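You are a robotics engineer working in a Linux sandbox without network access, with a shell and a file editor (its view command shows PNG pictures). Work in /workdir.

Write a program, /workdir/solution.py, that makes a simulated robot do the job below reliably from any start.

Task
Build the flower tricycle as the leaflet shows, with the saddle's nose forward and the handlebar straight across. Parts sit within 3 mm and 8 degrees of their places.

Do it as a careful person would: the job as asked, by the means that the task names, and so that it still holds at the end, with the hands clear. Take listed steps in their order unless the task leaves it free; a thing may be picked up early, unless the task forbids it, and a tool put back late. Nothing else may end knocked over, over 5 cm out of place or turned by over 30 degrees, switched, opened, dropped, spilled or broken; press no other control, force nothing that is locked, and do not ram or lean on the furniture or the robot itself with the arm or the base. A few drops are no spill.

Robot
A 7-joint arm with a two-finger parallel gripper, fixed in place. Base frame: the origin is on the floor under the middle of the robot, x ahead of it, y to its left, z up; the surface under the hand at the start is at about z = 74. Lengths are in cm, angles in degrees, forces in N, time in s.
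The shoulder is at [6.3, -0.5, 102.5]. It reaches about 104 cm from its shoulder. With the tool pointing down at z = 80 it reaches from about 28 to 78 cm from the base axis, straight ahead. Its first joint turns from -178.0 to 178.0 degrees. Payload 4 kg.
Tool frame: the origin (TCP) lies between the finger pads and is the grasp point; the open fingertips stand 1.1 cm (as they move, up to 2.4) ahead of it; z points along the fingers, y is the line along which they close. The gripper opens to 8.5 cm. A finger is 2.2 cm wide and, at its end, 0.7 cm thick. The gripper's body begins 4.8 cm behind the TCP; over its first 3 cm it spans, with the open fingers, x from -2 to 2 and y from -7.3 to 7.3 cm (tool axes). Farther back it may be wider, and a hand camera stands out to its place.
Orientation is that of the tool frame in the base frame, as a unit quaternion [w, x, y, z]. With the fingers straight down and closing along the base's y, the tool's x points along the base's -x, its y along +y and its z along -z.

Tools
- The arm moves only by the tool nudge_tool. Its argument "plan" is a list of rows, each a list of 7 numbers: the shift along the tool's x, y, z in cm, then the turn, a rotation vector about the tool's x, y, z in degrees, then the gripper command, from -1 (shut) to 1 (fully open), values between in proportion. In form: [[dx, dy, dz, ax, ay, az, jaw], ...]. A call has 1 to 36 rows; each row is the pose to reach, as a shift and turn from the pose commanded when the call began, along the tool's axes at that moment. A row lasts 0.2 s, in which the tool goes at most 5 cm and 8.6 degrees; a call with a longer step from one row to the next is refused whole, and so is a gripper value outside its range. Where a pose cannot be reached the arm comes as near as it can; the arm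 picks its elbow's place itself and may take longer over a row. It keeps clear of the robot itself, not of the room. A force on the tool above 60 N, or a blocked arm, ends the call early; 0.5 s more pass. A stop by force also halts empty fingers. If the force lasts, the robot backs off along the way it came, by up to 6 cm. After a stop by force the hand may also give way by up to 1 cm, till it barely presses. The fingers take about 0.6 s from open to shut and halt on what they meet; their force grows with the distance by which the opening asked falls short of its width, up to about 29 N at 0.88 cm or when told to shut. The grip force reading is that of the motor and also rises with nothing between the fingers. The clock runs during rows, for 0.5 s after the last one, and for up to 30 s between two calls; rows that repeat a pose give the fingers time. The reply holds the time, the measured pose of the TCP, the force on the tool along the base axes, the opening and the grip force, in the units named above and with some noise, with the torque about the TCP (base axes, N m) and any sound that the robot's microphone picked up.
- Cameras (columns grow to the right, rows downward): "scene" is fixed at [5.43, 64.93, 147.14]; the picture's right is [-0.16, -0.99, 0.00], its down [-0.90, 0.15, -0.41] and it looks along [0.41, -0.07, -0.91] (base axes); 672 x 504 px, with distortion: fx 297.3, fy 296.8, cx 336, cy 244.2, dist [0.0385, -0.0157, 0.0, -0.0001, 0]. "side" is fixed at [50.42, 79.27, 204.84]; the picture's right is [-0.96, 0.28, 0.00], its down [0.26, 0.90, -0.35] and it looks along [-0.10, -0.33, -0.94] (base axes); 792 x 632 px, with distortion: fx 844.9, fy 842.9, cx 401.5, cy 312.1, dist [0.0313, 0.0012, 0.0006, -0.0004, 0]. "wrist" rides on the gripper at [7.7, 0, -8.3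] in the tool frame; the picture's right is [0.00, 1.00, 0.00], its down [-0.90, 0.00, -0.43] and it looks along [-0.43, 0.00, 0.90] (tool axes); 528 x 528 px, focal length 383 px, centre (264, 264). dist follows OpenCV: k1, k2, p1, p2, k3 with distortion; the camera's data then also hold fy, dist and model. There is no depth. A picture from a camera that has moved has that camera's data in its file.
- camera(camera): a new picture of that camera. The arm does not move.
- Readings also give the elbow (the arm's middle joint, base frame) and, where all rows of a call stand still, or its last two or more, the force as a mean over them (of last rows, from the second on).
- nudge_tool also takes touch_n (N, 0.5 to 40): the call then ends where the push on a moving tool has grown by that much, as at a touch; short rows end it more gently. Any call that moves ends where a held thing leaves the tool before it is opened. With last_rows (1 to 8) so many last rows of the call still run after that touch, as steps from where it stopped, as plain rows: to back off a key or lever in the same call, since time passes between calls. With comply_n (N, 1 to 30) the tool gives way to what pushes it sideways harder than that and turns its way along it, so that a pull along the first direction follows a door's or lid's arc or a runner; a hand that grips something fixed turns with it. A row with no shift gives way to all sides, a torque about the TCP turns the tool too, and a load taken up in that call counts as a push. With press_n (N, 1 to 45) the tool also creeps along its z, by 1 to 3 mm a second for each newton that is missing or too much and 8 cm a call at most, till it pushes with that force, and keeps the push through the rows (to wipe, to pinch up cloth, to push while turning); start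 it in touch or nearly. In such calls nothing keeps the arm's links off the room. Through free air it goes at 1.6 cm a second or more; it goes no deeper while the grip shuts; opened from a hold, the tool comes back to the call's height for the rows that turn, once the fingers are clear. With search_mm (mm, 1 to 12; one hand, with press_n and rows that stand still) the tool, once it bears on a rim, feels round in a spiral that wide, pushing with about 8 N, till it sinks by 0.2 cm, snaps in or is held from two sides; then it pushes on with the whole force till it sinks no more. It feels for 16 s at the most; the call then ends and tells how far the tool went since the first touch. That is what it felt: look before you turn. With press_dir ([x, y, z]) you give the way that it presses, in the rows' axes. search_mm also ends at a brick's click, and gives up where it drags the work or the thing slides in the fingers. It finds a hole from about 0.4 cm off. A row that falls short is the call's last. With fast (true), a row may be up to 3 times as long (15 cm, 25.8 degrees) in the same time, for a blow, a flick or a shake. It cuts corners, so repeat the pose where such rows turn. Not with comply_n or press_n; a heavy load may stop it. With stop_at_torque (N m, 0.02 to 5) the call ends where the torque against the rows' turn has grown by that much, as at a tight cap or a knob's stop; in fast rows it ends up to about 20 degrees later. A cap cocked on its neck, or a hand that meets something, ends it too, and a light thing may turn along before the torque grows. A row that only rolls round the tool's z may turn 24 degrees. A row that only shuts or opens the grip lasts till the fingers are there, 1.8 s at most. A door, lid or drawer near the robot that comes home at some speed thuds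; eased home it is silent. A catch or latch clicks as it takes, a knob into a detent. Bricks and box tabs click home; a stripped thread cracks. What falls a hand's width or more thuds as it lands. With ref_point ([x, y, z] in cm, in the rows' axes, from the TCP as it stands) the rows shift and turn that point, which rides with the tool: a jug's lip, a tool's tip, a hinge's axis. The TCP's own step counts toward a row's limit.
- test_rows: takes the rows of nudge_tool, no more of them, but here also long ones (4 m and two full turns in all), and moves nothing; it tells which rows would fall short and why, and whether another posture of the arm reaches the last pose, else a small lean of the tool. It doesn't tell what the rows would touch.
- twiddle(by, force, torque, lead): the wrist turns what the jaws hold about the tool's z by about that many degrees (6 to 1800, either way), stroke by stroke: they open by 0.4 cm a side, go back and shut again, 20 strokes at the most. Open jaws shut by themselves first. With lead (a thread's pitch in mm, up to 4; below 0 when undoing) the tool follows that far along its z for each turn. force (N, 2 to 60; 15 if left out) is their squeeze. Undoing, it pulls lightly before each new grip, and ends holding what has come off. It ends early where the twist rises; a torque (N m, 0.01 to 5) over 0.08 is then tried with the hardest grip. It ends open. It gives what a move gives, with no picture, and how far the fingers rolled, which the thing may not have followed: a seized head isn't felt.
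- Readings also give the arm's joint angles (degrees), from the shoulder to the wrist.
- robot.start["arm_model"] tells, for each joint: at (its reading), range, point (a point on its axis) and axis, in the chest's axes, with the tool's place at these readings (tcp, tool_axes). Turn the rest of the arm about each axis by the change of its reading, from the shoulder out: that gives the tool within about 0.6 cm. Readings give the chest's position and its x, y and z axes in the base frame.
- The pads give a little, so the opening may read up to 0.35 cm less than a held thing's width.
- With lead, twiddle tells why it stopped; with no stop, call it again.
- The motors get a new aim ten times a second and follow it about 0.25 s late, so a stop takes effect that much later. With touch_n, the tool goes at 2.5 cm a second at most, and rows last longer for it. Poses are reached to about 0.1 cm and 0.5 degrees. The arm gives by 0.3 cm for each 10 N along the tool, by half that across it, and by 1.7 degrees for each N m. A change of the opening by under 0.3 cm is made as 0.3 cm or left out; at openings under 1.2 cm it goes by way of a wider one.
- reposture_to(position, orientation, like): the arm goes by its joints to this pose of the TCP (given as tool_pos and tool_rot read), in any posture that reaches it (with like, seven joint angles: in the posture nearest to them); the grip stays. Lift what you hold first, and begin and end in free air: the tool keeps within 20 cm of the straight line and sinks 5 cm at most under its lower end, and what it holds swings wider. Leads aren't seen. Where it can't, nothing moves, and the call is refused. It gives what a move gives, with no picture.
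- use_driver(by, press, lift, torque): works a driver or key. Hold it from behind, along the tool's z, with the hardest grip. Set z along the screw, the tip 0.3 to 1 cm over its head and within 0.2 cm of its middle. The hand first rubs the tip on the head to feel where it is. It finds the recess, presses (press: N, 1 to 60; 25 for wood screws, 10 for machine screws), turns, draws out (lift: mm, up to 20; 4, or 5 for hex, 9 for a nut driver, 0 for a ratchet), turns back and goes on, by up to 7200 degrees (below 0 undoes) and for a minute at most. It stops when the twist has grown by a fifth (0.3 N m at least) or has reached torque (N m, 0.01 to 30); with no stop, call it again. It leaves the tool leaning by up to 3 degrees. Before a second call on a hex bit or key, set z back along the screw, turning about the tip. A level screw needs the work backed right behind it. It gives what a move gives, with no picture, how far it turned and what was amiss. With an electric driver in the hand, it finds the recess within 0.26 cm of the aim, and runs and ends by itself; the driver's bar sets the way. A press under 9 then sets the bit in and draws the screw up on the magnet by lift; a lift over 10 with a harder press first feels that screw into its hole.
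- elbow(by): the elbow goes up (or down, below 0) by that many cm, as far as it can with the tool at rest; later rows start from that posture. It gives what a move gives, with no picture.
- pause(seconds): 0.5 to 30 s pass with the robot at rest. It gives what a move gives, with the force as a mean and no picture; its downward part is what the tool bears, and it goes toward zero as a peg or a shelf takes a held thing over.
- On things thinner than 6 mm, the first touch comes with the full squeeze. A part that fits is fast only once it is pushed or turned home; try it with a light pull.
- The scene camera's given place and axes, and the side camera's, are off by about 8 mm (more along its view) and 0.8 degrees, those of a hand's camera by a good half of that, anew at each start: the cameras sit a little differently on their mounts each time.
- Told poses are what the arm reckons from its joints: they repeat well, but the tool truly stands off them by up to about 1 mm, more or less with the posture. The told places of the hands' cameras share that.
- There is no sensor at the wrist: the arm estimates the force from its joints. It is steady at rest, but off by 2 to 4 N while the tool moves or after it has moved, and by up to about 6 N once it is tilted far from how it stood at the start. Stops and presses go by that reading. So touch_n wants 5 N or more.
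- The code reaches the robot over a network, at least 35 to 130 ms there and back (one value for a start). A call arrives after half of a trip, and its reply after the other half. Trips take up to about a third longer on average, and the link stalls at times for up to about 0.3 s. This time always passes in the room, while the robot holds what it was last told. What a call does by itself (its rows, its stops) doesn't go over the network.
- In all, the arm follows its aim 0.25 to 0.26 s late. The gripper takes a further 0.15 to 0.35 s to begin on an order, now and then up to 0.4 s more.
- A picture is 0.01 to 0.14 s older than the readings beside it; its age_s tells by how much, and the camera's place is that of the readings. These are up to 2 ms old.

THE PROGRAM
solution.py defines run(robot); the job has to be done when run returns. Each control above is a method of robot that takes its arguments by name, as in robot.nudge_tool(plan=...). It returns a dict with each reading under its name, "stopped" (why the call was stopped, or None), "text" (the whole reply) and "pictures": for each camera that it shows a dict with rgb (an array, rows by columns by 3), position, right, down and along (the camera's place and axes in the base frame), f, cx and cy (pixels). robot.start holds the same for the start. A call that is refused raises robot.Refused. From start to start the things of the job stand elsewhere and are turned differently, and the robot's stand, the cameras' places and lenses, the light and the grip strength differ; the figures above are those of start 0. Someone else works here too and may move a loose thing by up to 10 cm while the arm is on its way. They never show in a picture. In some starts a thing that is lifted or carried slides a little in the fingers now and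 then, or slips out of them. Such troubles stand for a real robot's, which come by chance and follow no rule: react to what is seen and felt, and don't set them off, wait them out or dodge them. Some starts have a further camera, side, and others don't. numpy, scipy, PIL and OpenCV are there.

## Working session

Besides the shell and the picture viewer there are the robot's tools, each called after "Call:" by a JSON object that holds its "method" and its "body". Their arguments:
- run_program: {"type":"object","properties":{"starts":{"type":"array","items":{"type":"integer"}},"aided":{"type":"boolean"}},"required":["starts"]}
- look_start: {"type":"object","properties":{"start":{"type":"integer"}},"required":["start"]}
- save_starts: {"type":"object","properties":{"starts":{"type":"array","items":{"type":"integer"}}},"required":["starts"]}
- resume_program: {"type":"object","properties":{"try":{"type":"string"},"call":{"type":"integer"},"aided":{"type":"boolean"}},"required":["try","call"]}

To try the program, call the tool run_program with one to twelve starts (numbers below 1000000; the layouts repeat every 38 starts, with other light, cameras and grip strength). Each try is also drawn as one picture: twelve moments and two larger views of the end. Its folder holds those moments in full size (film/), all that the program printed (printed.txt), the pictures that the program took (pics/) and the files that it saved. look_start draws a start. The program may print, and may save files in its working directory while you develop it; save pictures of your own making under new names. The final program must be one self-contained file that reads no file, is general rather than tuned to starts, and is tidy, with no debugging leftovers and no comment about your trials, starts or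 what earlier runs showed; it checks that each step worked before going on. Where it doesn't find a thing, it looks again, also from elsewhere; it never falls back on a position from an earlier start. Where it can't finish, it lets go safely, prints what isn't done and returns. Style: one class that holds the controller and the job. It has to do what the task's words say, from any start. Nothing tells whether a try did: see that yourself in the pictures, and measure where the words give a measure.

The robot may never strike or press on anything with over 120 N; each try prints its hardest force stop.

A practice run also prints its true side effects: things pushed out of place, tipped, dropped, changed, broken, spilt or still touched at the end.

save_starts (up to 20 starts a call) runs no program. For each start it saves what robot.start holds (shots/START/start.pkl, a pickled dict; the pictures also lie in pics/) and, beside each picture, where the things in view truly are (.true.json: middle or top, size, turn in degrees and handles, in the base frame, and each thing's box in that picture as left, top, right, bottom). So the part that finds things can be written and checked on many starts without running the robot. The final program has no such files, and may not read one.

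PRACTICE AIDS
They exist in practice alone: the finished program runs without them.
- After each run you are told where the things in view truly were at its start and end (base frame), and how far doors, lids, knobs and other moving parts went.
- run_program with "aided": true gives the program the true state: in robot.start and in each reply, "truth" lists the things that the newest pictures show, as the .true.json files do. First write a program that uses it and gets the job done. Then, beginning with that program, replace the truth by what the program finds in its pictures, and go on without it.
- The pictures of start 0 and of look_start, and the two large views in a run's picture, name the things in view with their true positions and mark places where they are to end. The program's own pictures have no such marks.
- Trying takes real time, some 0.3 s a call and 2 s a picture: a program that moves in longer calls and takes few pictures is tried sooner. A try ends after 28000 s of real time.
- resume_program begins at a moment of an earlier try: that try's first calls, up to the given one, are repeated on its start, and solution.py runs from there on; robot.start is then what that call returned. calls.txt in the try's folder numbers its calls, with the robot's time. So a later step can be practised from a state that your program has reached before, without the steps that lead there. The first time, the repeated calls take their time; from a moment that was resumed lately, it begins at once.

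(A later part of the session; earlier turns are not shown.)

```bash
cd /workdir; cat dev/job.py
```

```text
# ---------------------------------------------------------------- the job

CAMERA_PLACE = (7.7, 0, -8.3)
OPEN, LET_GO = 8.5, 0.9  # the widest opening; how much the jaws open to let go
DETOUR, AWKWARD = 2.0, 11.0  # costs: of taking a part anew; of a plan that calls for a look at other ways
SLACK = 0.11  # how much closer to things the hand may come once it is under way than it was planned to
HEADROOM = 19.0  # over the table: above the finished tricycle
STOCK = {'leaflet': 1, 'frame': 1, 'block': 1, 'holder': 1, 'handlebar': 1, 'wheel': 3, 'rack': 1, 'axle': 1, 'rest': 1,
         'rose': 2, 'pin': 2, 'saddle': 1}
# How far a thing may be from where it is expected: three shifts and three turns.
RESTING, TUMBLED = (1, 1, 0.05, 0.7, 0.7, 15), (1, 1, 1, 12, 12, 15)
GRIPPED, SLIPPED = (0.06, 0.1, 0.06, 3, 2.5, 3), (0.5, 0.1, 0.5, 3, 10, 3)


class Stuck(Exception):
    """A step can't be done in the way that it was tried."""


class TricycleBuilder:
    """Moves the arm, keeps a model of what is on the table, and builds the tricycle."""

    def __init__(self, robot):
        picture = robot.start['pictures']['wrist']
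        self.robot, self.arm, self.kit, self.steps = robot, arm_of(robot.start), make_kit(), make_steps()
        self.parking = make_slot('head tube', None, HEAD, Z, -Z, 2.0)
        self.slots = [*self.steps, self.parking]
        self.note(robot.start)
        self.opening = OPEN
        self.mount = pose(CAMERA_PLACE, self.tool[:3, :3].T @ camera_pose(picture)[:3, :3])
        self.camera_offsets, self.correction = [], np.eye(4)
        self.table, self.table_outline = 74.0, None
        self.table_tone = np.median(table_tones(picture['rgb']), 0)
        self.things, self.held, self.spurned = [], None, []
        self.stand = np.vstack([circle(60) * radius + Z * z for radius, z in STAND])

    # ------------------------------------------------------------ moving

    def note(self, reply, aim=None):
        """Takes over the readings. The hand scatters a little about the pose commanded, which rows count from."""
        self.tool, self.width, self.joints = tool_of(reply), reply['width'], np.array(reply['joint angles'])
        arrived = aim is not None and not reply['stopped'] and (np.array(gap(aim, self.tool)) < (0.35, 1.5)).all()
        self.aim = between(aim, self.tool, 0.2) if arrived else self.tool
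        return reply['stopped']

    def move(self, *stops, pace=3.5, settle=1, **options):
        """Goes through the poses on straight lines, at pace cm a row; tells why it was stopped, if it was."""
        path, last = [], self.aim
        for stop in stops:
            distance, swing = gap(last, stop)
            count = max(1, math.ceil(distance / pace), math.ceil(swing / 7))
            path += [between(last, stop, k / count) for k in range(1, count + 1)]
            last = stop
        path += [last] * settle
        for first in range(0, len(path), 36):
            steps = [inverse(self.aim) @ T for T in path[first:first + 36]]
            rows = [[*map(float, (*step[:3, 3], *turn_of(step))), 2 * self.opening / OPEN - 1] for step in steps]
            stopped = self.note(self.robot.nudge_tool(plan=rows, **options), None if 'press_n' in options else self.aim @ steps[-1])
            if stopped:
                return stopped
        return None

    def glide(self, *stops, pace=3.5):
        """A move through free air, which has to arrive."""
        stopped = self.move(*stops, pace=pace)
        self.check_held()
        distance, swing = gap(self.tool, stops[-1])
        if distance > 0.6 or swing > 3:
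            raise Stuck(f'the hand did not get where it was sent ({stopped})')

    def set_jaws(self, opening):
        self.opening = min(opening, OPEN)
        self.move(self.aim, settle=2)

    def check_held(self):
        if self.held and self.width < self.held.width - 0.75:
            part, self.held = self.held, None
            part.pose, part.lost = self.tool @ part.grip, True
            raise Stuck(f'the {part.kind} left the fingers')

    def load_at(self, tool):
        """Points of what the hand holds."""
        return apply(tool @ self.held.grip, self.held.body.cloud[::3]) if self.held else np.zeros((0, 3))

    def raised(self, tool, hanging=0.0):
        """The pose, lifted till the hand and its load pass over everything but the leaflet."""
        lowest = min(height_of(tool, OPEN - SPARE), height_of(tool, 0.0) - hanging, self.load_at(tool)[:, 2].min(initial=np.inf))
        return self.in_reach(shifted(tool, Z * max(0, self.table + HEADROOM - lowest)))

    def in_reach(self, tool, spare=1.5):
        """The pose, moved on its level as far as the arm needs to hold it."""
        wrist = tool[:3, 3] - self.arm.hand * tool[:3, 2] - self.arm.shoulder
        near, far = np.sqrt(np.maximum(np.square([29, self.arm.upper + self.arm.fore - spare]) - wrist[2] ** 2, 0))
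        out = math.hypot(*wrist[:2])
        return shifted(tool, unit(wrist * [1, 1, 0]) * np.clip(np.clip(out, near, far) - out, -7, 7))

    def obstacles(self, *spared):
        clouds = [apply(t.pose, t.body.cloud) for t in self.things
                  if not (t.lost or t is self.held or any(t is other for other in spared))]
        return np.vstack([self.stand, *clouds])

    def is_clear(self, poses, margin, cloud):
        """Whether the hand and its load keep this far from the table and the cloud at each of the poses."""
        boxes, tree = hand_boxes(*[min(self.width, OPEN)] * 2), cKDTree(cloud)
        for T in poses:
            load = self.load_at(T)
            if (min(apply(T, corners_of(boxes))[:, 2].min(), load[:, 2].min(initial=np.inf)) < self.table + margin
                    or room_for(boxes, T, cloud).min() < margin
                    or tree.query(load, distance_upper_bound=margin + 0.2)[0].min(initial=np.inf) < np.inf):
                return False
        return True

    def lines_clear(self, stops, margin):
        poses = [between(A, B, share) for A, B in zip(stops, stops[1:])
                 for share in np.linspace(0, 1, 2 + int(gap(A, B)[0] / 1.5))]
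        return self.is_clear(poses, margin, self.obstacles())

    def swing_clear(self, first, last, cloud):
        """Whether the joints can turn evenly from one posture to the other."""
        shares = np.linspace(0, 1, 3 + int(np.abs(last - first).max() / 5))
        poses = [tool_at(self.arm, first + share * (last - first))[0] for share in shares]
        places = np.array([T[:3, 3] for T in poses])
        bulge = np.linalg.norm(places - places[0] - shares[:, None] * (places[-1] - places[0]), axis=1).max()
        sag = min(places[0, 2], places[-1, 2]) - places[:, 2].min()
        return bulge < 16 and sag < 3.5 and self.is_clear(poses[1:-1], 1.5, cloud)

    def swing_to(self, target, joints):
        x, y, z, w = Rotation.from_matrix(target[:3, :3]).as_quat().tolist()
        reply = self.robot.reposture_to(position=target[:3, 3].tolist(), orientation=[w, x, y, z], like=joints.tolist())
        stopped = self.note(reply, target)
        self.check_held()
        if gap(self.tool, target)[0] > 1.5:
            raise Stuck(f'the arm stopped on its way ({stopped})')

    def rise(self):
        above = self.raised(self.aim)
        if above[2, 3] > self.tool[2, 3] + 0.5:
            self.move(above, settle=0)
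            self.check_held()

    def travel(self, target, joints=None):
        """Takes the hand by the joints to a pose high over the table, by way of higher postures where needed."""
        if joints is None:
            posture = best_posture(self.arm, [target])
            if posture is None:
                raise Stuck('a pose is out of reach')
            joints = posture[1][0]
        self.rise()
        cloud = self.obstacles()
        for route in range(5):
            now = self.joints
            if gap(self.tool, target)[0] < 0.3 and np.abs(now - joints).max() < 5:
                return
            middle = (now + joints) / 2
            folded = [np.array([q[0], 15, q[2] / 2, 75, q[4] / 2, 75, q[6]]) for q in (now, middle, joints)]
            stops = [[], [middle], [middle - [0, 12, 0, 0, 0, 0, 0]], folded[1:2], folded][route]
            if route < 4 and not all(self.swing_clear(a, b, cloud) for a, b in zip([now, *stops], [*stops, joints])):
                continue
            try:
                for stop in stops:
                    self.swing_to(tool_at(self.arm, stop)[0], stop)
                self.swing_to(target, joints)
                return
            except self.robot.Refused:
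                continue
        raise Stuck('the arm found no way to a pose')

    # ------------------------------------------------------------ looking

    def snapshot(self):
        picture = self.robot.camera(camera='wrist')['pictures']['wrist']
        if not self.things:
            self.camera_offsets.append(picture['position'] - apply(self.tool, CAMERA_PLACE))
        return picture, self.width

    def view_from(self, picture, width):
        view = view_of(picture, self.table_tone)
        view.told = shifted(view.camera, -np.mean(self.camera_offsets, 0))
        view.camera, view.tool = view.told @ self.correction, view.told @ inverse(self.mount)
        fingers = finger_shape(min(width, OPEN))
        view.blockers, view.free = [(fingers, view.tool)], cover(view, [(fingers, view.tool)])
        around = [(body, inverse(view.tool) @ T) for body, T in view.blockers + self.others(None)]
        view.in_hand = SimpleNamespace(**{**vars(view), 'camera': self.mount @ self.correction, 'blockers': around})
        if self.held:
            view.blockers = view.blockers + [(self.held.body, view.tool @ self.held.grip)]
            view.free = cover(view, view.blockers)
        return view

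    def look(self):
        view = self.view_from(*self.snapshot())
        self.tool = view.tool
        return view

    def look_at(self, point, distance, yaw=0, lean=8):
        """Brings the camera over a point, leaning outward, with the point a little above the picture's middle."""
        outward = unit(point * [1, 1, 0])
        sight = unit(outward * math.tan(math.radians(lean)) - Z)
        camera = pose(point - distance * sight, axes_from(sight, turn(Z * (yaw - 90)) @ outward) @ turn(-6 * X))
        self.travel(self.raised(camera @ inverse(self.mount)))

    def sweep(self, radius, lean, shift=0):
        """Takes pictures from high up, turning to both sides till the table ends."""
        first, shots = bearing(self.tool[:3, 3]) + shift, []
        for sense in (1, -1):
            for k in range(int(sense < 0), 4):
                try:
                    self.look_at(heading(first + sense * 27 * k) * radius + Z * self.table, 56, lean=lean)
                except Stuck:
                    break
                shots.append(self.snapshot())
                if len(table_tones(shots[-1][0]['rgb'][:, ::sense][:, :110])) < 400:
                    break
        return shots

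    def measure_table(self, views):
        points = []
        for view in views:
            mask = cv2.morphologyEx(np.uint8(view.colours['table'] > 200), cv2.MORPH_OPEN, np.ones((21, 21)))
            points += [on_level(view, pixel, self.table)[:2]
                       for contour in cv2.findContours(mask, cv2.RETR_EXTERNAL, cv2.CHAIN_APPROX_SIMPLE)[0]
                       if cv2.contourArea(contour) > 4000 for pixel in cv2.convexHull(contour)[:, 0]]
        self.table_outline = cv2.convexHull(np.float32(points))

    def inside_table(self, point):
        return cv2.pointPolygonTest(self.table_outline, (float(point[0]), float(point[1])), True)

    def others(self, thing):
        return [(t.body, t.pose) for t in self.things if not (t is thing or t is self.held or t.lost)]

    def all_of(self, kind):
        return [thing for thing in self.things if thing.kind == kind]

    @property
    def frame(self):
        return self.all_of('frame')[0]

    def floors_at(self, point):
        """The heights of the level tops that a part near this point may lie on."""
        tops = [(t, height) for kind, height in (('block', BLOCK_TOP), ('frame', BOARD)) for t in self.all_of(kind)]
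        return [self.table] + [self.table + height for t, height in tops
                               if (np.abs(apply(inverse(t.pose), point)[:2]) < t.body.corners[:, :2].max(0)).all()]

    def judge(self, body, T, views, spread, others, reaches=(4, 3, 2)):
        """Fits a pose to the views, and rates it from 0 to 1 by its edges and by its colours in the last view."""
        found = fit(body, T, views, spread, reaches, others)
        found.share, found.colour = likeness(body, found.pose, views[-1], others)
        found.quality = found.colour * found.agreement * min(1, 0.2 + 1.2 * found.share)
        return found

    def search(self, thing, view, more_views=()):
        """The poses in which the view shows something like this thing, best first; more views tell the height."""
        body, others = thing.body, self.others(thing)
        lookalikes = [(b, T) for b, T in others if 'print' in b.keys or set(body.keys) & {p.colour for p in b.pieces}]
        scale = view.focal / (view.camera[2, 3] - self.table)
        reach = int(np.clip(body.radius * scale / 12, 3, 9))
        found = []
        for pixel, area in patches_of(view, body.keys, view.free * cover(view, lookalikes), scale):
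            place = on_level(view, pixel, self.table + 1.5)
            size = area * (np.linalg.norm(place - view.camera[:3, 3]) / view.focal) ** 2 / body.key_area
            if not 0.25 < size < 5 or self.inside_table(place) < (-25 if thing.kind == 'leaflet' else -1):
                continue
            views = [v for v in more_views if v is not view and inside(v, pixels_of(v, place), 0)][-2:] + [view]
            floors = self.floors_at(place) if body.is_part else [self.table]
            rivals = []
            for T, rest in match(body, floors, view, pixel, views, 6 if thing.kind == 'leaflet' else 2):
                rival = self.judge(body, T, views, RESTING, others, (reach, (reach + 2) // 2, 2))
                weight = evidence(body, rival.pose, views, np.zeros((1, 3)))[0] * (0.3 + rival.agreement)
                rivals.append((weight * (1.08 if rest is body.rests[0] else 1), len(rivals), rival))
            found += [max(rivals)[2]] if rivals else []
        places = [apply(T, b.middle) for b, T in others if b is body]
        found = [f for f in found if f.quality > 0.22
                 and all(np.linalg.norm(apply(f.pose, body.middle) - p) > 0.6 * body.radius for p in places)]
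        return sorted(found, key=lambda f: -f.quality)

    def set_pose(self, thing, T):
        """Notes where a thing is; what is mounted on it goes along."""
        for slot in self.slots if thing.kind == 'frame' else ():
            if slot.part and slot.part is not self.held:
                slot.part.pose = T @ inverse(thing.pose) @ slot.part.pose
        thing.pose, thing.lost = T, False
< truncated lines 282-562 >
... frame now is."""
        parks = slot is self.parking
        goals = self.frame.pose @ slot.seat @ np.array(SPINS if parks else self.kit[slot.kind].alike)
        return SimpleNamespace(slot=slot, goals=goals, costs=DETOUR * parks, way=self.frame.pose[:3, :3] @ slot.way,
                               stroke=slot.stroke, known={})

    def nearest_seat(self, slot, T):
        """Of the poses in which a part sits right in the slot, the one turned least from T."""
        seat = self.frame.pose @ slot.seat
        if slot is self.parking:
            return pose(seat[:3, 3], axes_from(seat[:3, 2], T[:3, 0]))
        return nearest_alike(self.kit[slot.kind], seat, T)

    def routes_to(self, slot):
        """Where a slot's part may go: to its seat, or into the empty head tube, to be taken anew from above."""
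        parks = slot.kind in ('pin', 'saddle') and not self.parking.part
        return [self.seat_of(goal) for goal in [self.parking] * parks + [slot]]

    def best_plan(self, parts, targets, limit, lying=None):
        best = None
        for target, part in itertools.product(targets, parts):
            best = self.plan(part, target, best.cost if best else limit, lying) or best
        return best

    def free_spot(self, part):
        """A place on the bare table, in easy reach, with room round it."""
        taken = cKDTree(self.obstacles(part)[:, :2])
        spots = [heading(way) * radius + Z * self.table for radius in range(44, 69, 4) for way in range(-90, 180, 4)]
        return max(spots, key=lambda p: min(taken.query(p[:2])[0], 2 * self.inside_table(p) - 10, 15)
                   - 0.15 * abs(np.linalg.norm(p[:2]) - 54) - 0.02 * np.linalg.norm(p - self.tool[:3, 3]))

    def aside_of(self, part, slot):
        """The target for putting a part down so that it can be taken better for its slot."""
        spot, routes, body, goals, costs = self.free_spot(part), self.routes_to(slot), part.body, [], []
        for rest in body.rests:
            for yaw in range(0, 360, 60) if rest.handy else ():
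                T = pose(spot, Z * (bearing(spot) + yaw)) @ rest.pose
                onward = self.best_plan([part], routes, AWKWARD, T)
                goals += [T @ same for same in body.alike]
                costs += [0.6 * onward.cost if onward else 2 * AWKWARD] * len(body.alike)
        return SimpleNamespace(slot=None, goals=np.array(goals), costs=DETOUR + np.array(costs), way=-Z, stroke=0.3, known={})

    def choose(self, slot):
        """The best plan for a slot's part: straight to its seat, or first to where it can be taken better."""
        parts = [part for part in self.all_of(slot.kind) if not (part.lost or any(step.part is part for step in self.steps))]
        parts = [part for part in parts if part is self.held or part is self.parking.part] or parts
        if not parts:
            raise Stuck(f'no {slot.kind} was found')
        best = self.best_plan(parts, self.routes_to(slot), 25.0)
        if best is None or best.cost > AWKWARD:
            for part in parts:
                best = self.plan(part, self.aside_of(part, slot), best.cost if best else 50.0) or best
        if best is None:
            raise Stuck(f'there is no way to bring a {slot.kind}')
        return best

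    def nearer_places(self, frame):
        """If a seat lies at the end of the arm's reach, the free places nearer by to which the frame can slide."""
        mouths = np.array([apply(frame.pose, slot.seat[:3, 3] - slot.way * (slot.stroke + 0.35))
                           for slot in self.steps if slot.kind == 'wheel' and not slot.part] or [frame.pose[:3, 3]])
        wrists = mouths + Z * (self.arm.hand + 3.3) - self.arm.shoulder
        farthest = max(wrists, key=np.linalg.norm)
        if np.linalg.norm(farthest) < self.arm.upper + self.arm.fore - 1.5:
            return None
        around = cKDTree(self.obstacles(frame, *[slot.part for slot in self.slots]))
        goals, costs = [], []
        for length, way in itertools.product((4.4, 3.0, 1.8), range(-45, 46, 15)):
            shift = -length * heading(bearing(farthest) + way)
            room = min(around.query(apply(frame.pose, frame.body.cloud) + shift * share)[0].min() for share in (0.5, 1))
            goals.append(shifted(frame.pose, shift))
            costs.append(2 * (4.4 + shift @ unit(farthest)) + 15 * max(0, 1 - room))
        return SimpleNamespace(slot=None, goals=np.array(goals), costs=np.array(costs), way=-Z, stroke=0, known={})

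    # ------------------------------------------------------------ handling

    def come_to(self, stops):
        """Takes the hand to the first of the poses, in a posture in which it can go on to the others."""
        posture = best_posture(self.arm, stops)
        try:
            if posture is None:
                raise Stuck('a pose is out of reach')
            self.travel(stops[0], posture[1][0])
        except Stuck:
            self.spurned.append(stops[-1])
            raise

    def close_in(self, plan):
        """Brings the open fingers round the part, picture by picture."""
        part, grasp, width, views = plan.part, plan.grasp, plan.width, []
        part.pose = plan.lying
        self.come_to(self.way_to_grasp(part.pose @ grasp))
        if self.width < OPEN - 0.5:
            self.set_jaws(OPEN)
        for near in (False, True):
            if near:
                self.opening = min(width + SPARE, OPEN)
                self.glide(self.way_to_grasp(part.pose @ grasp)[1])
            views.append(self.look())
            self.keep_track(views[-1], part)
            if not (self.slot_of(part) and self.locate_mounted(self.slot_of(part), views)):
                self.unmount(part)
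                self.locate(part, views)
            distance, swing = gap(part.pose, plan.lying)
            if (distance > 3 or swing > 20 or height_of(part.pose @ grasp, width) < self.table
                    or self.crowding_at_grasp(part.body, part.pose, grasp, width, self.obstacles(part), SLACK) == np.inf):
                raise Stuck(f'the {part.kind} lies otherwise than planned for')
        _, near, tool = self.way_to_grasp(part.pose @ grasp)
        if gap(self.tool, near)[0] > 0.3:
            self.glide(near)
        if self.move(tool, pace=0.5, touch_n=9) and gap(self.tool, tool)[0] > 0.3:
            self.spurned.append(tool)
            self.move(near)
            raise Stuck(f'the fingers met something on their way to the {part.kind}')

    def grip(self, plan):
        """Closes the fingers on the part where a last picture shows it."""
        part, grasp, width = plan.part, plan.grasp, plan.width
        self.close_in(plan)
        seen = self.judge(part.body, part.pose, [self.look()], (0.1, 0.1, 0.03, 1, 1, 2), self.others(part), (8, 5, 3, 2, 2))
        if seen.colour < 0.12:
            self.back_out(part, width)
            raise Stuck(f'the {part.kind} is no longer between the fingers')
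        part.pose = seen.pose
        aside = (part.pose @ grasp - self.tool)[:3, 3] * [1, 1, 0]
        if np.linalg.norm(aside) > 0.25:
            self.move(shifted(self.aim, aside), pace=0.5)
        off = difference(part.body, inverse(self.tool) @ part.pose, inverse(grasp))
        self.set_jaws(max(width - 1, 0))
        if abs(self.width - width + 0.1) > 0.45:
            self.spurned.append(self.tool)
            self.back_out(part, width)
            raise Stuck(f'the fingers did not close on the {part.kind}')
        part.first_grip = part.grip = shifted(turned(part.body, inverse(grasp), off[4] * Y), off[:3] * [1, 0, 1])
        self.held, part.width = part, width

    def back_out(self, part, width):
        self.set_jaws(width + SPARE)
        self.move(self.aim @ pose((0, 0, -5)))
        part.lost = not self.slot_of(part)

    def unmount(self, part):
        if self.slot_of(part):
            self.slot_of(part).part = None

    def take(self, plan):
        self.grip(plan)
        self.unmount(plan.part)
        self.glide(shifted(self.aim, 3 * Z), pace=0.8)
        self.rise()

    def let_go(self):
        """Opens the fingers a little and draws them back."""
        part = self.held
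        self.set_jaws(part.width + LET_GO)
        self.held = None
        self.set_pose(part, self.tool @ part.grip)
        self.move(self.aim @ pose((0, 0, -5)), pace=1.2)

    def put_down(self, plan):
        part = self.held
        self.come_to(self.way_to_seat(plan.goal @ plan.grasp, plan.target))
        view = self.look()
        self.keep_track(view)
        self.measure_grip([view])
        _, before, mouth, tool = self.way_to_seat(plan.goal @ inverse(part.grip), plan.target)
        if not self.lines_clear([self.tool, before], 0.5):
            raise Stuck('the free place was taken')
        self.glide(before, mouth)
        self.move(tool, pace=0.2, touch_n=7)
        self.let_go()

    def sight(self, plan, views):
        """Takes a picture, and gives the way to the seat for the frame and the grip as they now are."""
        part, slot, planned = self.held, plan.target.slot, plan.goal @ plan.grasp
        views.append(self.look())
        self.locate(self.frame, views, apply(self.frame.pose, slot.seat[:3, 3]))
        self.measure_grip(views)
        home = self.nearest_seat(slot, planned @ part.grip) @ inverse(part.grip)
        distance, swing = gap(home, planned)
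        if distance > 3 or swing > 20:
            raise Stuck('the frame or the grip is not as planned for')
        return self.way_to_seat(home, self.seat_of(slot))

    def insert(self, plan):
        """Brings the held part to the mouth of its seat, picture by picture, and pushes it home."""
        part, slot, views = self.held, plan.target.slot, []
        self.come_to(self.way_to_seat(plan.goal @ plan.grasp, plan.target))
        for stop in (1, 2, 2):
            stops = self.sight(plan, views)
            if stop == 1:
                self.keep_track(views[-1], self.frame)
            if (height_of(stops[-1], part.width) < self.table or
                    self.crowding_at_seat(stops[-1], part.width, self.seat_of(slot), self.obstacles(), SLACK) == np.inf):
                raise Stuck('the hand has no room at the seat')
            self.glide(stops[stop], pace=2.0)
        self.push_home(plan, stops[-1])

    def push_home(self, plan, home):
        """Pushes the held part in and lets go once a picture shows it home; else draws it out again.

        A level push can shove the frame along without being felt, so it is checked on the way."""
        part, slot = self.held, plan.target.slot
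        way, slot.part = self.seat_of(slot).way, part
        level = abs(way[2]) < 0.5
        aside = turn(way * 137 * slot.misses) @ Z * 0.12 * (level and slot.misses > 1)

        def short():
            return (home - self.tool)[:3, 3] @ way

        try:
            for left, enough in [(slot.stroke - 1.7, 0)] * (level and short() > 3) + [(0, 0.2), (0, 0.45)]:
                self.move(shifted(home, way * ((0.05 if level else 0.25) - left) + aside * bool(left)), pace=0.3, touch_n=8)
                if slot.misses and not level and short() > slot.stroke - 0.4 and self.width > part.width - 0.75:
                    self.move(self.aim, press_n=8, search_mm=3, press_dir=(way @ self.tool[:3, :3]).tolist())
                self.check_held()
                home = self.sight(plan, [])[-1]
                if short() > left + 0.6 or gap(shifted(self.tool, way * short()), home)[0] > 0.6:
                    break
                if short() < enough:
                    self.let_go()
                    self.inspect([slot], [self.look()])
                    return
            slot.misses += 1
            raise Stuck(f'the {part.kind} did not go in')
        except Stuck:
            if self.held:
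                slot.part = None
                self.move(shifted(self.aim, -way * max(slot.stroke + 0.8 - short(), 0.5)), pace=0.8)
            raise

    def reseat(self, slot):
        """Takes hold of a part that doesn't sit right in its slot, and pushes it home again."""
        part, target = slot.part, self.seat_of(slot)
        target.goals = self.nearest_seat(slot, levelled(part.body, part.pose))[None]
        plan = self.plan(part, target, 25.0)
        if plan is None:
            raise Stuck(f'there is no room to take the {part.kind} again')
        self.grip(plan)
        self.push_home(plan, self.sight(plan, [])[-1])

    def put_away(self):
        """Frees the hand of a part that can't be mounted."""
        with contextlib.suppress(Stuck):
            spot = self.free_spot(self.held)
            self.travel(self.raised(shifted(self.aim, (spot - self.aim[:3, 3]) * [1, 1, 0])))
        if self.held:
            self.move(shifted(self.aim, Z * (self.table - self.load_at(self.aim)[:, 2].min())), pace=0.5, touch_n=7)
            self.let_go()

    def draw_frame_closer(self):
        target = self.nearer_places(self.frame)
        plan = target and self.plan(self.frame, target, 15.0)
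        if plan:
            self.grip(plan)
            self.move(shifted(self.tool, (plan.goal - plan.lying)[:3, 3]), pace=0.4)
            self.let_go()

    # ------------------------------------------------------------ the steps

    def advance(self, slot):
        """Does the next thing that brings the slot's part nearer to its seat."""
        self.recover([slot.kind, 'frame'])
        if slot.part:
            self.inspect([slot])
            if slot.part and not self.sits_right(slot):
                self.reseat(slot)
            return
        if not self.held:
            self.draw_frame_closer()
        plan = self.choose(slot)
        if not self.held:
            self.take(plan)
            plan = self.plan(self.held, plan.target, 50.0) or self.choose(slot)
        if plan.target.slot:
            self.insert(plan)
        else:
            self.put_down(plan)

    def fill(self, slot):
        """Does one step of the leaflet; tells whether it worked."""
        for _ in range(12):
            if self.sits_right(slot):
                return True
            try:
                self.advance(slot)
            except Stuck as trouble:
                print(f'{slot.name}: {trouble}')
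        return self.sits_right(slot)

    def build(self):
        """Builds the tricycle, checks it, and says what isn't done."""
        try:
            self.survey()
            for _ in range(3):
                if not all(self.fill(slot) for slot in self.steps):
                    break
                self.inspect(self.steps)
                if all(self.sits_right(slot) for slot in self.steps):
                    break
        except (Stuck, self.robot.Refused) as trouble:
            print(f'Stopped: {trouble}')
        if self.held:
            self.put_away()
        self.rise()
        undone = [slot.name for slot in self.steps if not self.sits_right(slot)]
        print('Not done: ' + ', '.join(undone) if undone else 'The tricycle is built.')
```

```bash
cd /workdir; sed -n 280,565p dev/job.py
```

```text
                slot.part.pose = T @ inverse(thing.pose) @ slot.part.pose
        thing.pose, thing.lost = T, False

    def find_lost(self, views, kinds=STOCK):
        """Looks in the views for each thing whose place isn't known."""
        for kind in kinds:
            lost = [thing for thing in self.all_of(kind) if thing.lost]
            found = [f for view in views if lost for f in self.search(lost[0], view, views)]
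            found.sort(key=lambda f: -f.quality)
            for thing in lost:
                if found:
                    self.set_pose(thing, found[0].pose)
                    place = apply(thing.pose, thing.body.middle)
                    found = [f for f in found
                             if np.linalg.norm(apply(f.pose, thing.body.middle) - place) > 0.8 * thing.body.radius]

    def slot_of(self, thing):
        return next((slot for slot in self.slots if slot.part is thing), None)

    def keep_track(self, view, *spared):
        """Checks that the loose things in view are still in their places, and finds those that were moved."""
        for thing in self.things:
            if thing.lost or thing is self.held or self.slot_of(thing) or any(thing is other for other in spared):
                continue
            others = self.others(thing)
            if likeness(thing.body, thing.pose, view, others)[0] < (0.25 if thing.kind == 'frame' else 0.6):
                continue
            here = self.judge(thing.body, thing.pose, [view], RESTING, others)
            if here.colour * here.agreement < 0.4:
                found = self.search(thing, view)
                if found and found[0].quality > here.quality + 0.1:
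                    self.set_pose(thing, nearest_alike(thing.body, found[0].pose, thing.pose))
                elif here.colour < 0.25:
                    thing.lost = True
        self.find_lost([view])

    def calibrate(self):
        """Measures how the camera truly sits, from the frame seen from three sides and from the fingers."""
        frame, sightings, strips = self.frame, [], []
        for yaw, opening in ((0, 6.0), (-70, 4.5), (70, 3.2), (-35, 4.5), (35, 4.5), (0, 4.5)):
            try:
                self.look_at(apply(frame.pose, frame.body.middle), 33, yaw, lean=-5)
            except Stuck:
                continue
            self.set_jaws(opening)
            view = self.look()
            strips += find_strips(view.in_hand, opening)
            found = self.search(frame, view)
            if not found:
                continue
            seen = fit(frame.body, found[0].pose, [view], (2, 2, 2, 2, 2, 2), (8, 5, 3, 2, 2))
            if seen.agreement > 0.5:
                self.set_pose(frame, seen.pose)
                sightings.append((view, seen))
            if len(sightings) >= 3 and strips and self.solve_mount(frame, sightings[-3:], strips):
                return
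        raise Stuck('the camera could not be checked on the frame')

    def solve_mount(self, frame, sightings, strips):
        """Finds the camera's correction and the frame's pose, and so the table's height, that explain all views."""
        def unpack(x):
            return pose(x[:3], x[3:6]), pose(x[6:9], Z * x[9])

        def misfits(x):
            correction, T = unpack(x)
            rows = [x[:6] / 0.7, [(x[8] - self.table) / 0.3]]
            rows += [(apply(self.mount @ correction, seen) - known) / 0.04 for seen, known in strips]
            for view, seen in sightings:
                off = difference(frame.body, view.camera @ inverse(view.told @ correction) @ T, seen.pose)
                rows.append(np.linalg.solve(np.linalg.cholesky(seen.covariance + np.eye(6) * 0.025 ** 2), off))
            return np.concatenate(rows)

        solved = least_squares(misfits, [0] * 6 + [*frame.pose[:3, 3], bearing(frame.pose[:3, 0])])
        if solved.cost > 25:
            return False
        self.correction, frame.pose = unpack(solved.x)
        self.table = frame.pose[2, 3]
        return True

    def survey(self):
        """Finds the table and everything on it, and checks the camera."""
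        shots = self.sweep(66, 16)
        self.table_tone = np.median(np.concatenate([table_tones(picture['rgb']) for picture, _ in shots]), 0)
        self.things = [SimpleNamespace(kind=kind, body=self.kit[kind], pose=None, lost=True)
                       for kind, count in STOCK.items() for _ in range(count)]
        views = [self.view_from(*shot) for shot in shots]
        self.measure_table(views)
        self.find_lost(views, ['leaflet', 'frame'])
        self.recover(['leaflet', 'frame'])
        self.calibrate()
        self.all_of('leaflet')[0].lost = True
        self.find_lost([self.view_from(*shot) for shot in shots])
        self.recover()

    def recover(self, kinds=STOCK):
        """Looks again for what is missing: where it was last, then all over the table from other places."""
        def missing():
            return [thing for thing in self.things if thing.lost and thing.kind in kinds]
        if missing() and not self.held:
            self.set_jaws(OPEN)
        for thing in missing():
            if thing.lost and thing.pose is not None:
                place = thing.pose[:3, 3] * [1, 1, 0]
                self.look_at(place + Z * self.table, 45, lean=max(8, np.linalg.norm(place) - 58))
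                self.keep_track(self.look())
        for radius, lean, shift in ((76, 22, 13), (50, 8, -7)):
            if missing():
                self.find_lost([self.view_from(*shot) for shot in self.sweep(radius, lean, shift)], kinds)

    def settled(self, body, T):
        """The pose in the nearest rest, if it is about one."""
        for rest in body.rests:
            for floor in self.floors_at(T[:3, 3]):
                up = T[:3, :3] @ rest.up
                if body.round and abs(rest.up[2]) < 0.99:
                    up = T[:3, :3] @ [*np.hypot(*rest.up[:2]) * unit(T[2, :2]), rest.up[2]]
                level = turned(body, T, unit(np.cross(up, Z)) * angle(up, Z))
                drop = level[2, 3] - floor - rest.pose[2, 3]
                if angle(up, Z) < 6 and abs(drop) < 0.3:
                    return shifted(level, -drop * Z)
        return None

    def locate(self, thing, views, focus=None):
        """Measures a loose thing in the newest view, helped by the older ones that agree with it."""
        body, others = thing.body, self.others(thing)
        start = self.settled(body, thing.pose)
        found = self.judge(body, thing.pose if start is None else start, views[-1:], RESTING, others, (8, 5, 3, 2, 2))
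        if found.share < 0.03:
            return
        if body.is_part or found.colour * found.agreement < 0.4:
            rivals = [f for f in self.search(thing, views[-1], views) if gap(f.pose, thing.pose)[0] < 14]
            rival = max(rivals, key=lambda f: f.quality - gap(f.pose, thing.pose)[0] / 50, default=found)
            found = rival if rival.quality > found.quality + 0.03 else found
        if found.colour * found.agreement < 0.2:
            thing.lost = True
            raise Stuck(f'the {thing.kind} is not where it was')
        start = self.settled(body, found.pose)
        fits = [fit(body, found.pose, views[k:], RESTING, (4, 3, 2, 2), others, focus, start) for k in range(len(views))]
        if body.is_part and len(views) > 1:
            free = fit(body, found.pose, views, TUMBLED, (6, 4, 3, 2, 2), others)
            if free.agreement > 1.35 * fits[0].agreement and self.settled(body, free.pose) is None:
                fits[0] = free
        self.set_pose(thing, nearest_alike(body, best_agreeing(body, fits, views[-1], others).pose, thing.pose))

    def locate_mounted(self, slot, views):
        """Measures a part in its slot, in which it can slide and spin; tells whether any view shows it there."""
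        part, others = slot.part, self.others(slot.part)
        way, axis = self.frame.pose[:3, :3] @ slot.way, part.pose[:3, 2]
        spread = np.diag(np.square([0.08] * 3 + [3] * 3))
        spread[:3, :3] += np.outer(way, way) * 0.5 ** 2
        spread[3:, 3:] += np.outer(axis, axis) * 8 ** 2
        seat = self.nearest_seat(slot, part.pose)
        expected = shifted(seat, way * min(0, (part.pose - seat)[:3, 3] @ way))
        fits = [fit(part.body, T, views, spread, (8, 5, 3, 2, 2), others, expected=expected) for T in (expected, part.pose)]
        found = max(fits, key=lambda f: f.agreement)
        sights = [likeness(part.body, found.pose, view, others) for view in views]
        if found.agreement < 0.2 or not any(share > 0.1 and colour > 0.25 for share, colour in sights):
            return False
        part.pose = found.pose
        return True

    def inspect(self, slots, views=()):
        """Measures the frame and these slots' parts, looking from more sides while one of them isn't seen."""
        views, unseen = list(views), slots
        for yaw in [None] * bool(views) + [-60, 60, 0, 150]:
            if yaw is not None:
                try:
                    self.look_at(apply(self.frame.pose, np.mean([s.seat[:3, 3] for s in unseen], 0)), 30, yaw, lean=-5)
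                except Stuck:
                    continue
                views.append(self.look())
            self.locate(self.frame, views)
            if len(slots) == 1 or len(views) > 1:
                unseen = [slot for slot in unseen if not self.locate_mounted(slot, views)]
            if not unseen:
                return
        for slot in unseen:
            print(f'The {slot.name} is not in its place')
            slot.part.lost, slot.part = True, None

    def sits_right(self, slot):
        if not slot.part:
            return False
        distance, swing = gap(slot.part.pose, self.nearest_seat(slot, slot.part.pose))
        return distance < 0.25 and swing < 5.5

    def measure_grip(self, views):
        """Measures how the held part sits in the fingers; it may have slid or turned between the pads."""
        part = self.held
        body, seen = part.body, [view.in_hand for view in views]
        firm = fit(body, part.grip, seen[-1:], GRIPPED, (5, 3, 2, 2), expected=part.first_grip)
        starts = part.grip, climb(body, part.grip, seen[-1:], 0.35, 10, (Z, X))[1]
        loose = max([fit(body, T, seen[-1:], SLIPPED, (8, 5, 3, 2, 2)) for T in starts], key=lambda f: f.agreement)
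        if loose.support > 1.15 * firm.support + 3 and loose.agreement > 1.1 * firm.agreement:
            part.first_grip, firm = loose.pose, loose
        part.grip = best_agreeing(body, [fit(body, firm.pose, seen[k:], GRIPPED, (3, 2, 2), expected=part.first_grip)
                                         for k in range(len(seen))], seen[-1]).pose

    # ------------------------------------------------------------ planning

    def lookout(self, tool, point, hanging=0.0):
        """The pose, raised, and turned about the closing axis till the camera has the point well in view."""
        for _ in range(2):
            _, down, along = apply(inverse(self.raised(tool, hanging) @ self.mount), point)
            off = math.degrees(math.atan2(down, along))
            tool = tool @ pose(rotation=Y * (np.clip(off, -15, 12) - off))
        return self.raised(tool, hanging)

    def way_to_grasp(self, tool):
        """The poses on the way to a grasp: high up and to one side, close by, and there."""
        side = -4 if tool[:3, 1] @ tool[:3, 3] > 0 else 4
        return [self.lookout(tool @ pose((0, side, -4)), tool[:3, 3]), tool @ pose((0, 0, -5)), tool]

    def way_to_seat(self, tool, target):
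        """The poses on the way to a seat: high up, close by, at its mouth, and home."""
        mouth = shifted(tool, -target.way * (target.stroke + 0.35))
        before = self.in_reach(shifted(mouth, 3 * Z - 2 * target.way), 0.7)
        return [self.lookout(before, tool[:3, 3] - 2 * Z, 4), before, mouth, tool]

    def crowding_at_grasp(self, body, T, grasp, width, cloud, slack=0.0):
        wide, tool = min(width + SPARE, OPEN), T @ grasp
        if (room_for(swept(hand_boxes(wide, wide), -5 * Z), grasp, body.cloud).min() < 0.2
                or room_for(hand_boxes(width + 0.3, wide), grasp, body.cloud).min() < 0.03):
            return np.inf
        high, near, _ = self.way_to_grasp(tool)
        return crowding(cloud, [(swept(hand_boxes(width, wide), -5 * Z), tool),
                                *[(hand_boxes(width, width), shifted(tool, Z * lift)) for lift in (3, 8, 15)],
                                *[(hand_boxes(wide, OPEN), between(near, high, share)) for share in (0.5, 1)]], slack)

    def crowding_at_seat(self, tool, width, target, cloud, slack):
        cost = crowding(cloud, [(swept(hand_boxes(width, min(width + LET_GO, OPEN)), -5 * Z), tool)], slack)
        if cost == np.inf:
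            return cost
        high, before, mouth, _ = self.way_to_seat(tool, target)
        places = [(tool + mouth) / 2, mouth, (mouth + before) / 2, *[between(before, high, k / 3) for k in range(4)]]
        mounted = [(s.part.body, s.part.pose) for s in self.steps if s.part and s is not target.slot]
        sight = SimpleNamespace(camera=mouth @ self.mount, blockers=mounted)
        unseen = not unblocked(sight, target.goals[:1, :3, 3] - 0.35 * target.way, [], 0)[0]
        return max(cost, crowding(cloud, [(hand_boxes(width, width), T) for T in places], slack)) + 2 * unseen

    def posture_cost(self, stops):
        posture = best_posture(self.arm, stops)
        spurned = sum(distance < 4 and swing < 25 for distance, swing in (gap(stops[-1], T) for T in self.spurned))
        return np.inf if posture is None else posture[0] + 5 * spurned

    def plan(self, part, target, limit, lying=None):
        """The cheapest grasp and goal with which the part gets to the target, or None if all cost over the limit.

        With lying, the plan is for the part as it would be at that pose."""
        body, cloud, held = part.body, self.obstacles(part), part is self.held and lying is None
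        T = levelled(body, part.pose if lying is None else lying)
        known, best = {}, None

        def once(memory, key, compute, *arguments):
            if key not in memory:
                memory[key] = compute(*arguments)
            return memory[key]

        def picking(grasp, width):
            yield once(known, key_of(grasp[:3, :3]), lambda: self.posture_cost(self.way_to_grasp(T @ grasp)))
            yield self.crowding_at_grasp(body, T, grasp, width, cloud)

        def placing(tool, width):
            yield once(target.known, (width, held, key_of(tool)), self.crowding_at_seat, tool, width, target, cloud, SLACK * held)
            yield once(target.known, key_of(tool[:3, :3]), lambda: self.posture_cost(self.way_to_seat(tool, target)))

        for cost, grasp, width in [(0, inverse(part.grip), part.width)] if held else grasps_of(body, T, self.table):
            if cost > limit:
                break
            tools = target.goals @ grasp
            tilts = target.costs + tilt_cost(tools, width, self.table) * (4 if target.slot in self.steps[2:4] else 1)
            if not held:
                cost = add_up(cost, picking(grasp, width), limit - tilts.min())
            for k in tilts.argsort():
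                total = add_up(cost + tilts[k], placing(tools[k], width), limit)
                if total < limit:
                    best = SimpleNamespace(cost=total, part=part, lying=T, grasp=grasp, width=width, target=target,
                                           goal=target.goals[k])
                    limit = total - 0.1
        return best

    def seat_of(self, slot):
        """The target for a slot's part, where the frame now is."""
        parks = slot is self.parking
        goals = self.frame.pose @ slot.seat @ np.array(SPINS if parks else self.kit[slot.kind].alike)
        return SimpleNamespace(slot=slot, goals=goals, costs=DETOUR * parks, way=self.frame.pose[:3, :3] @ slot.way,
```

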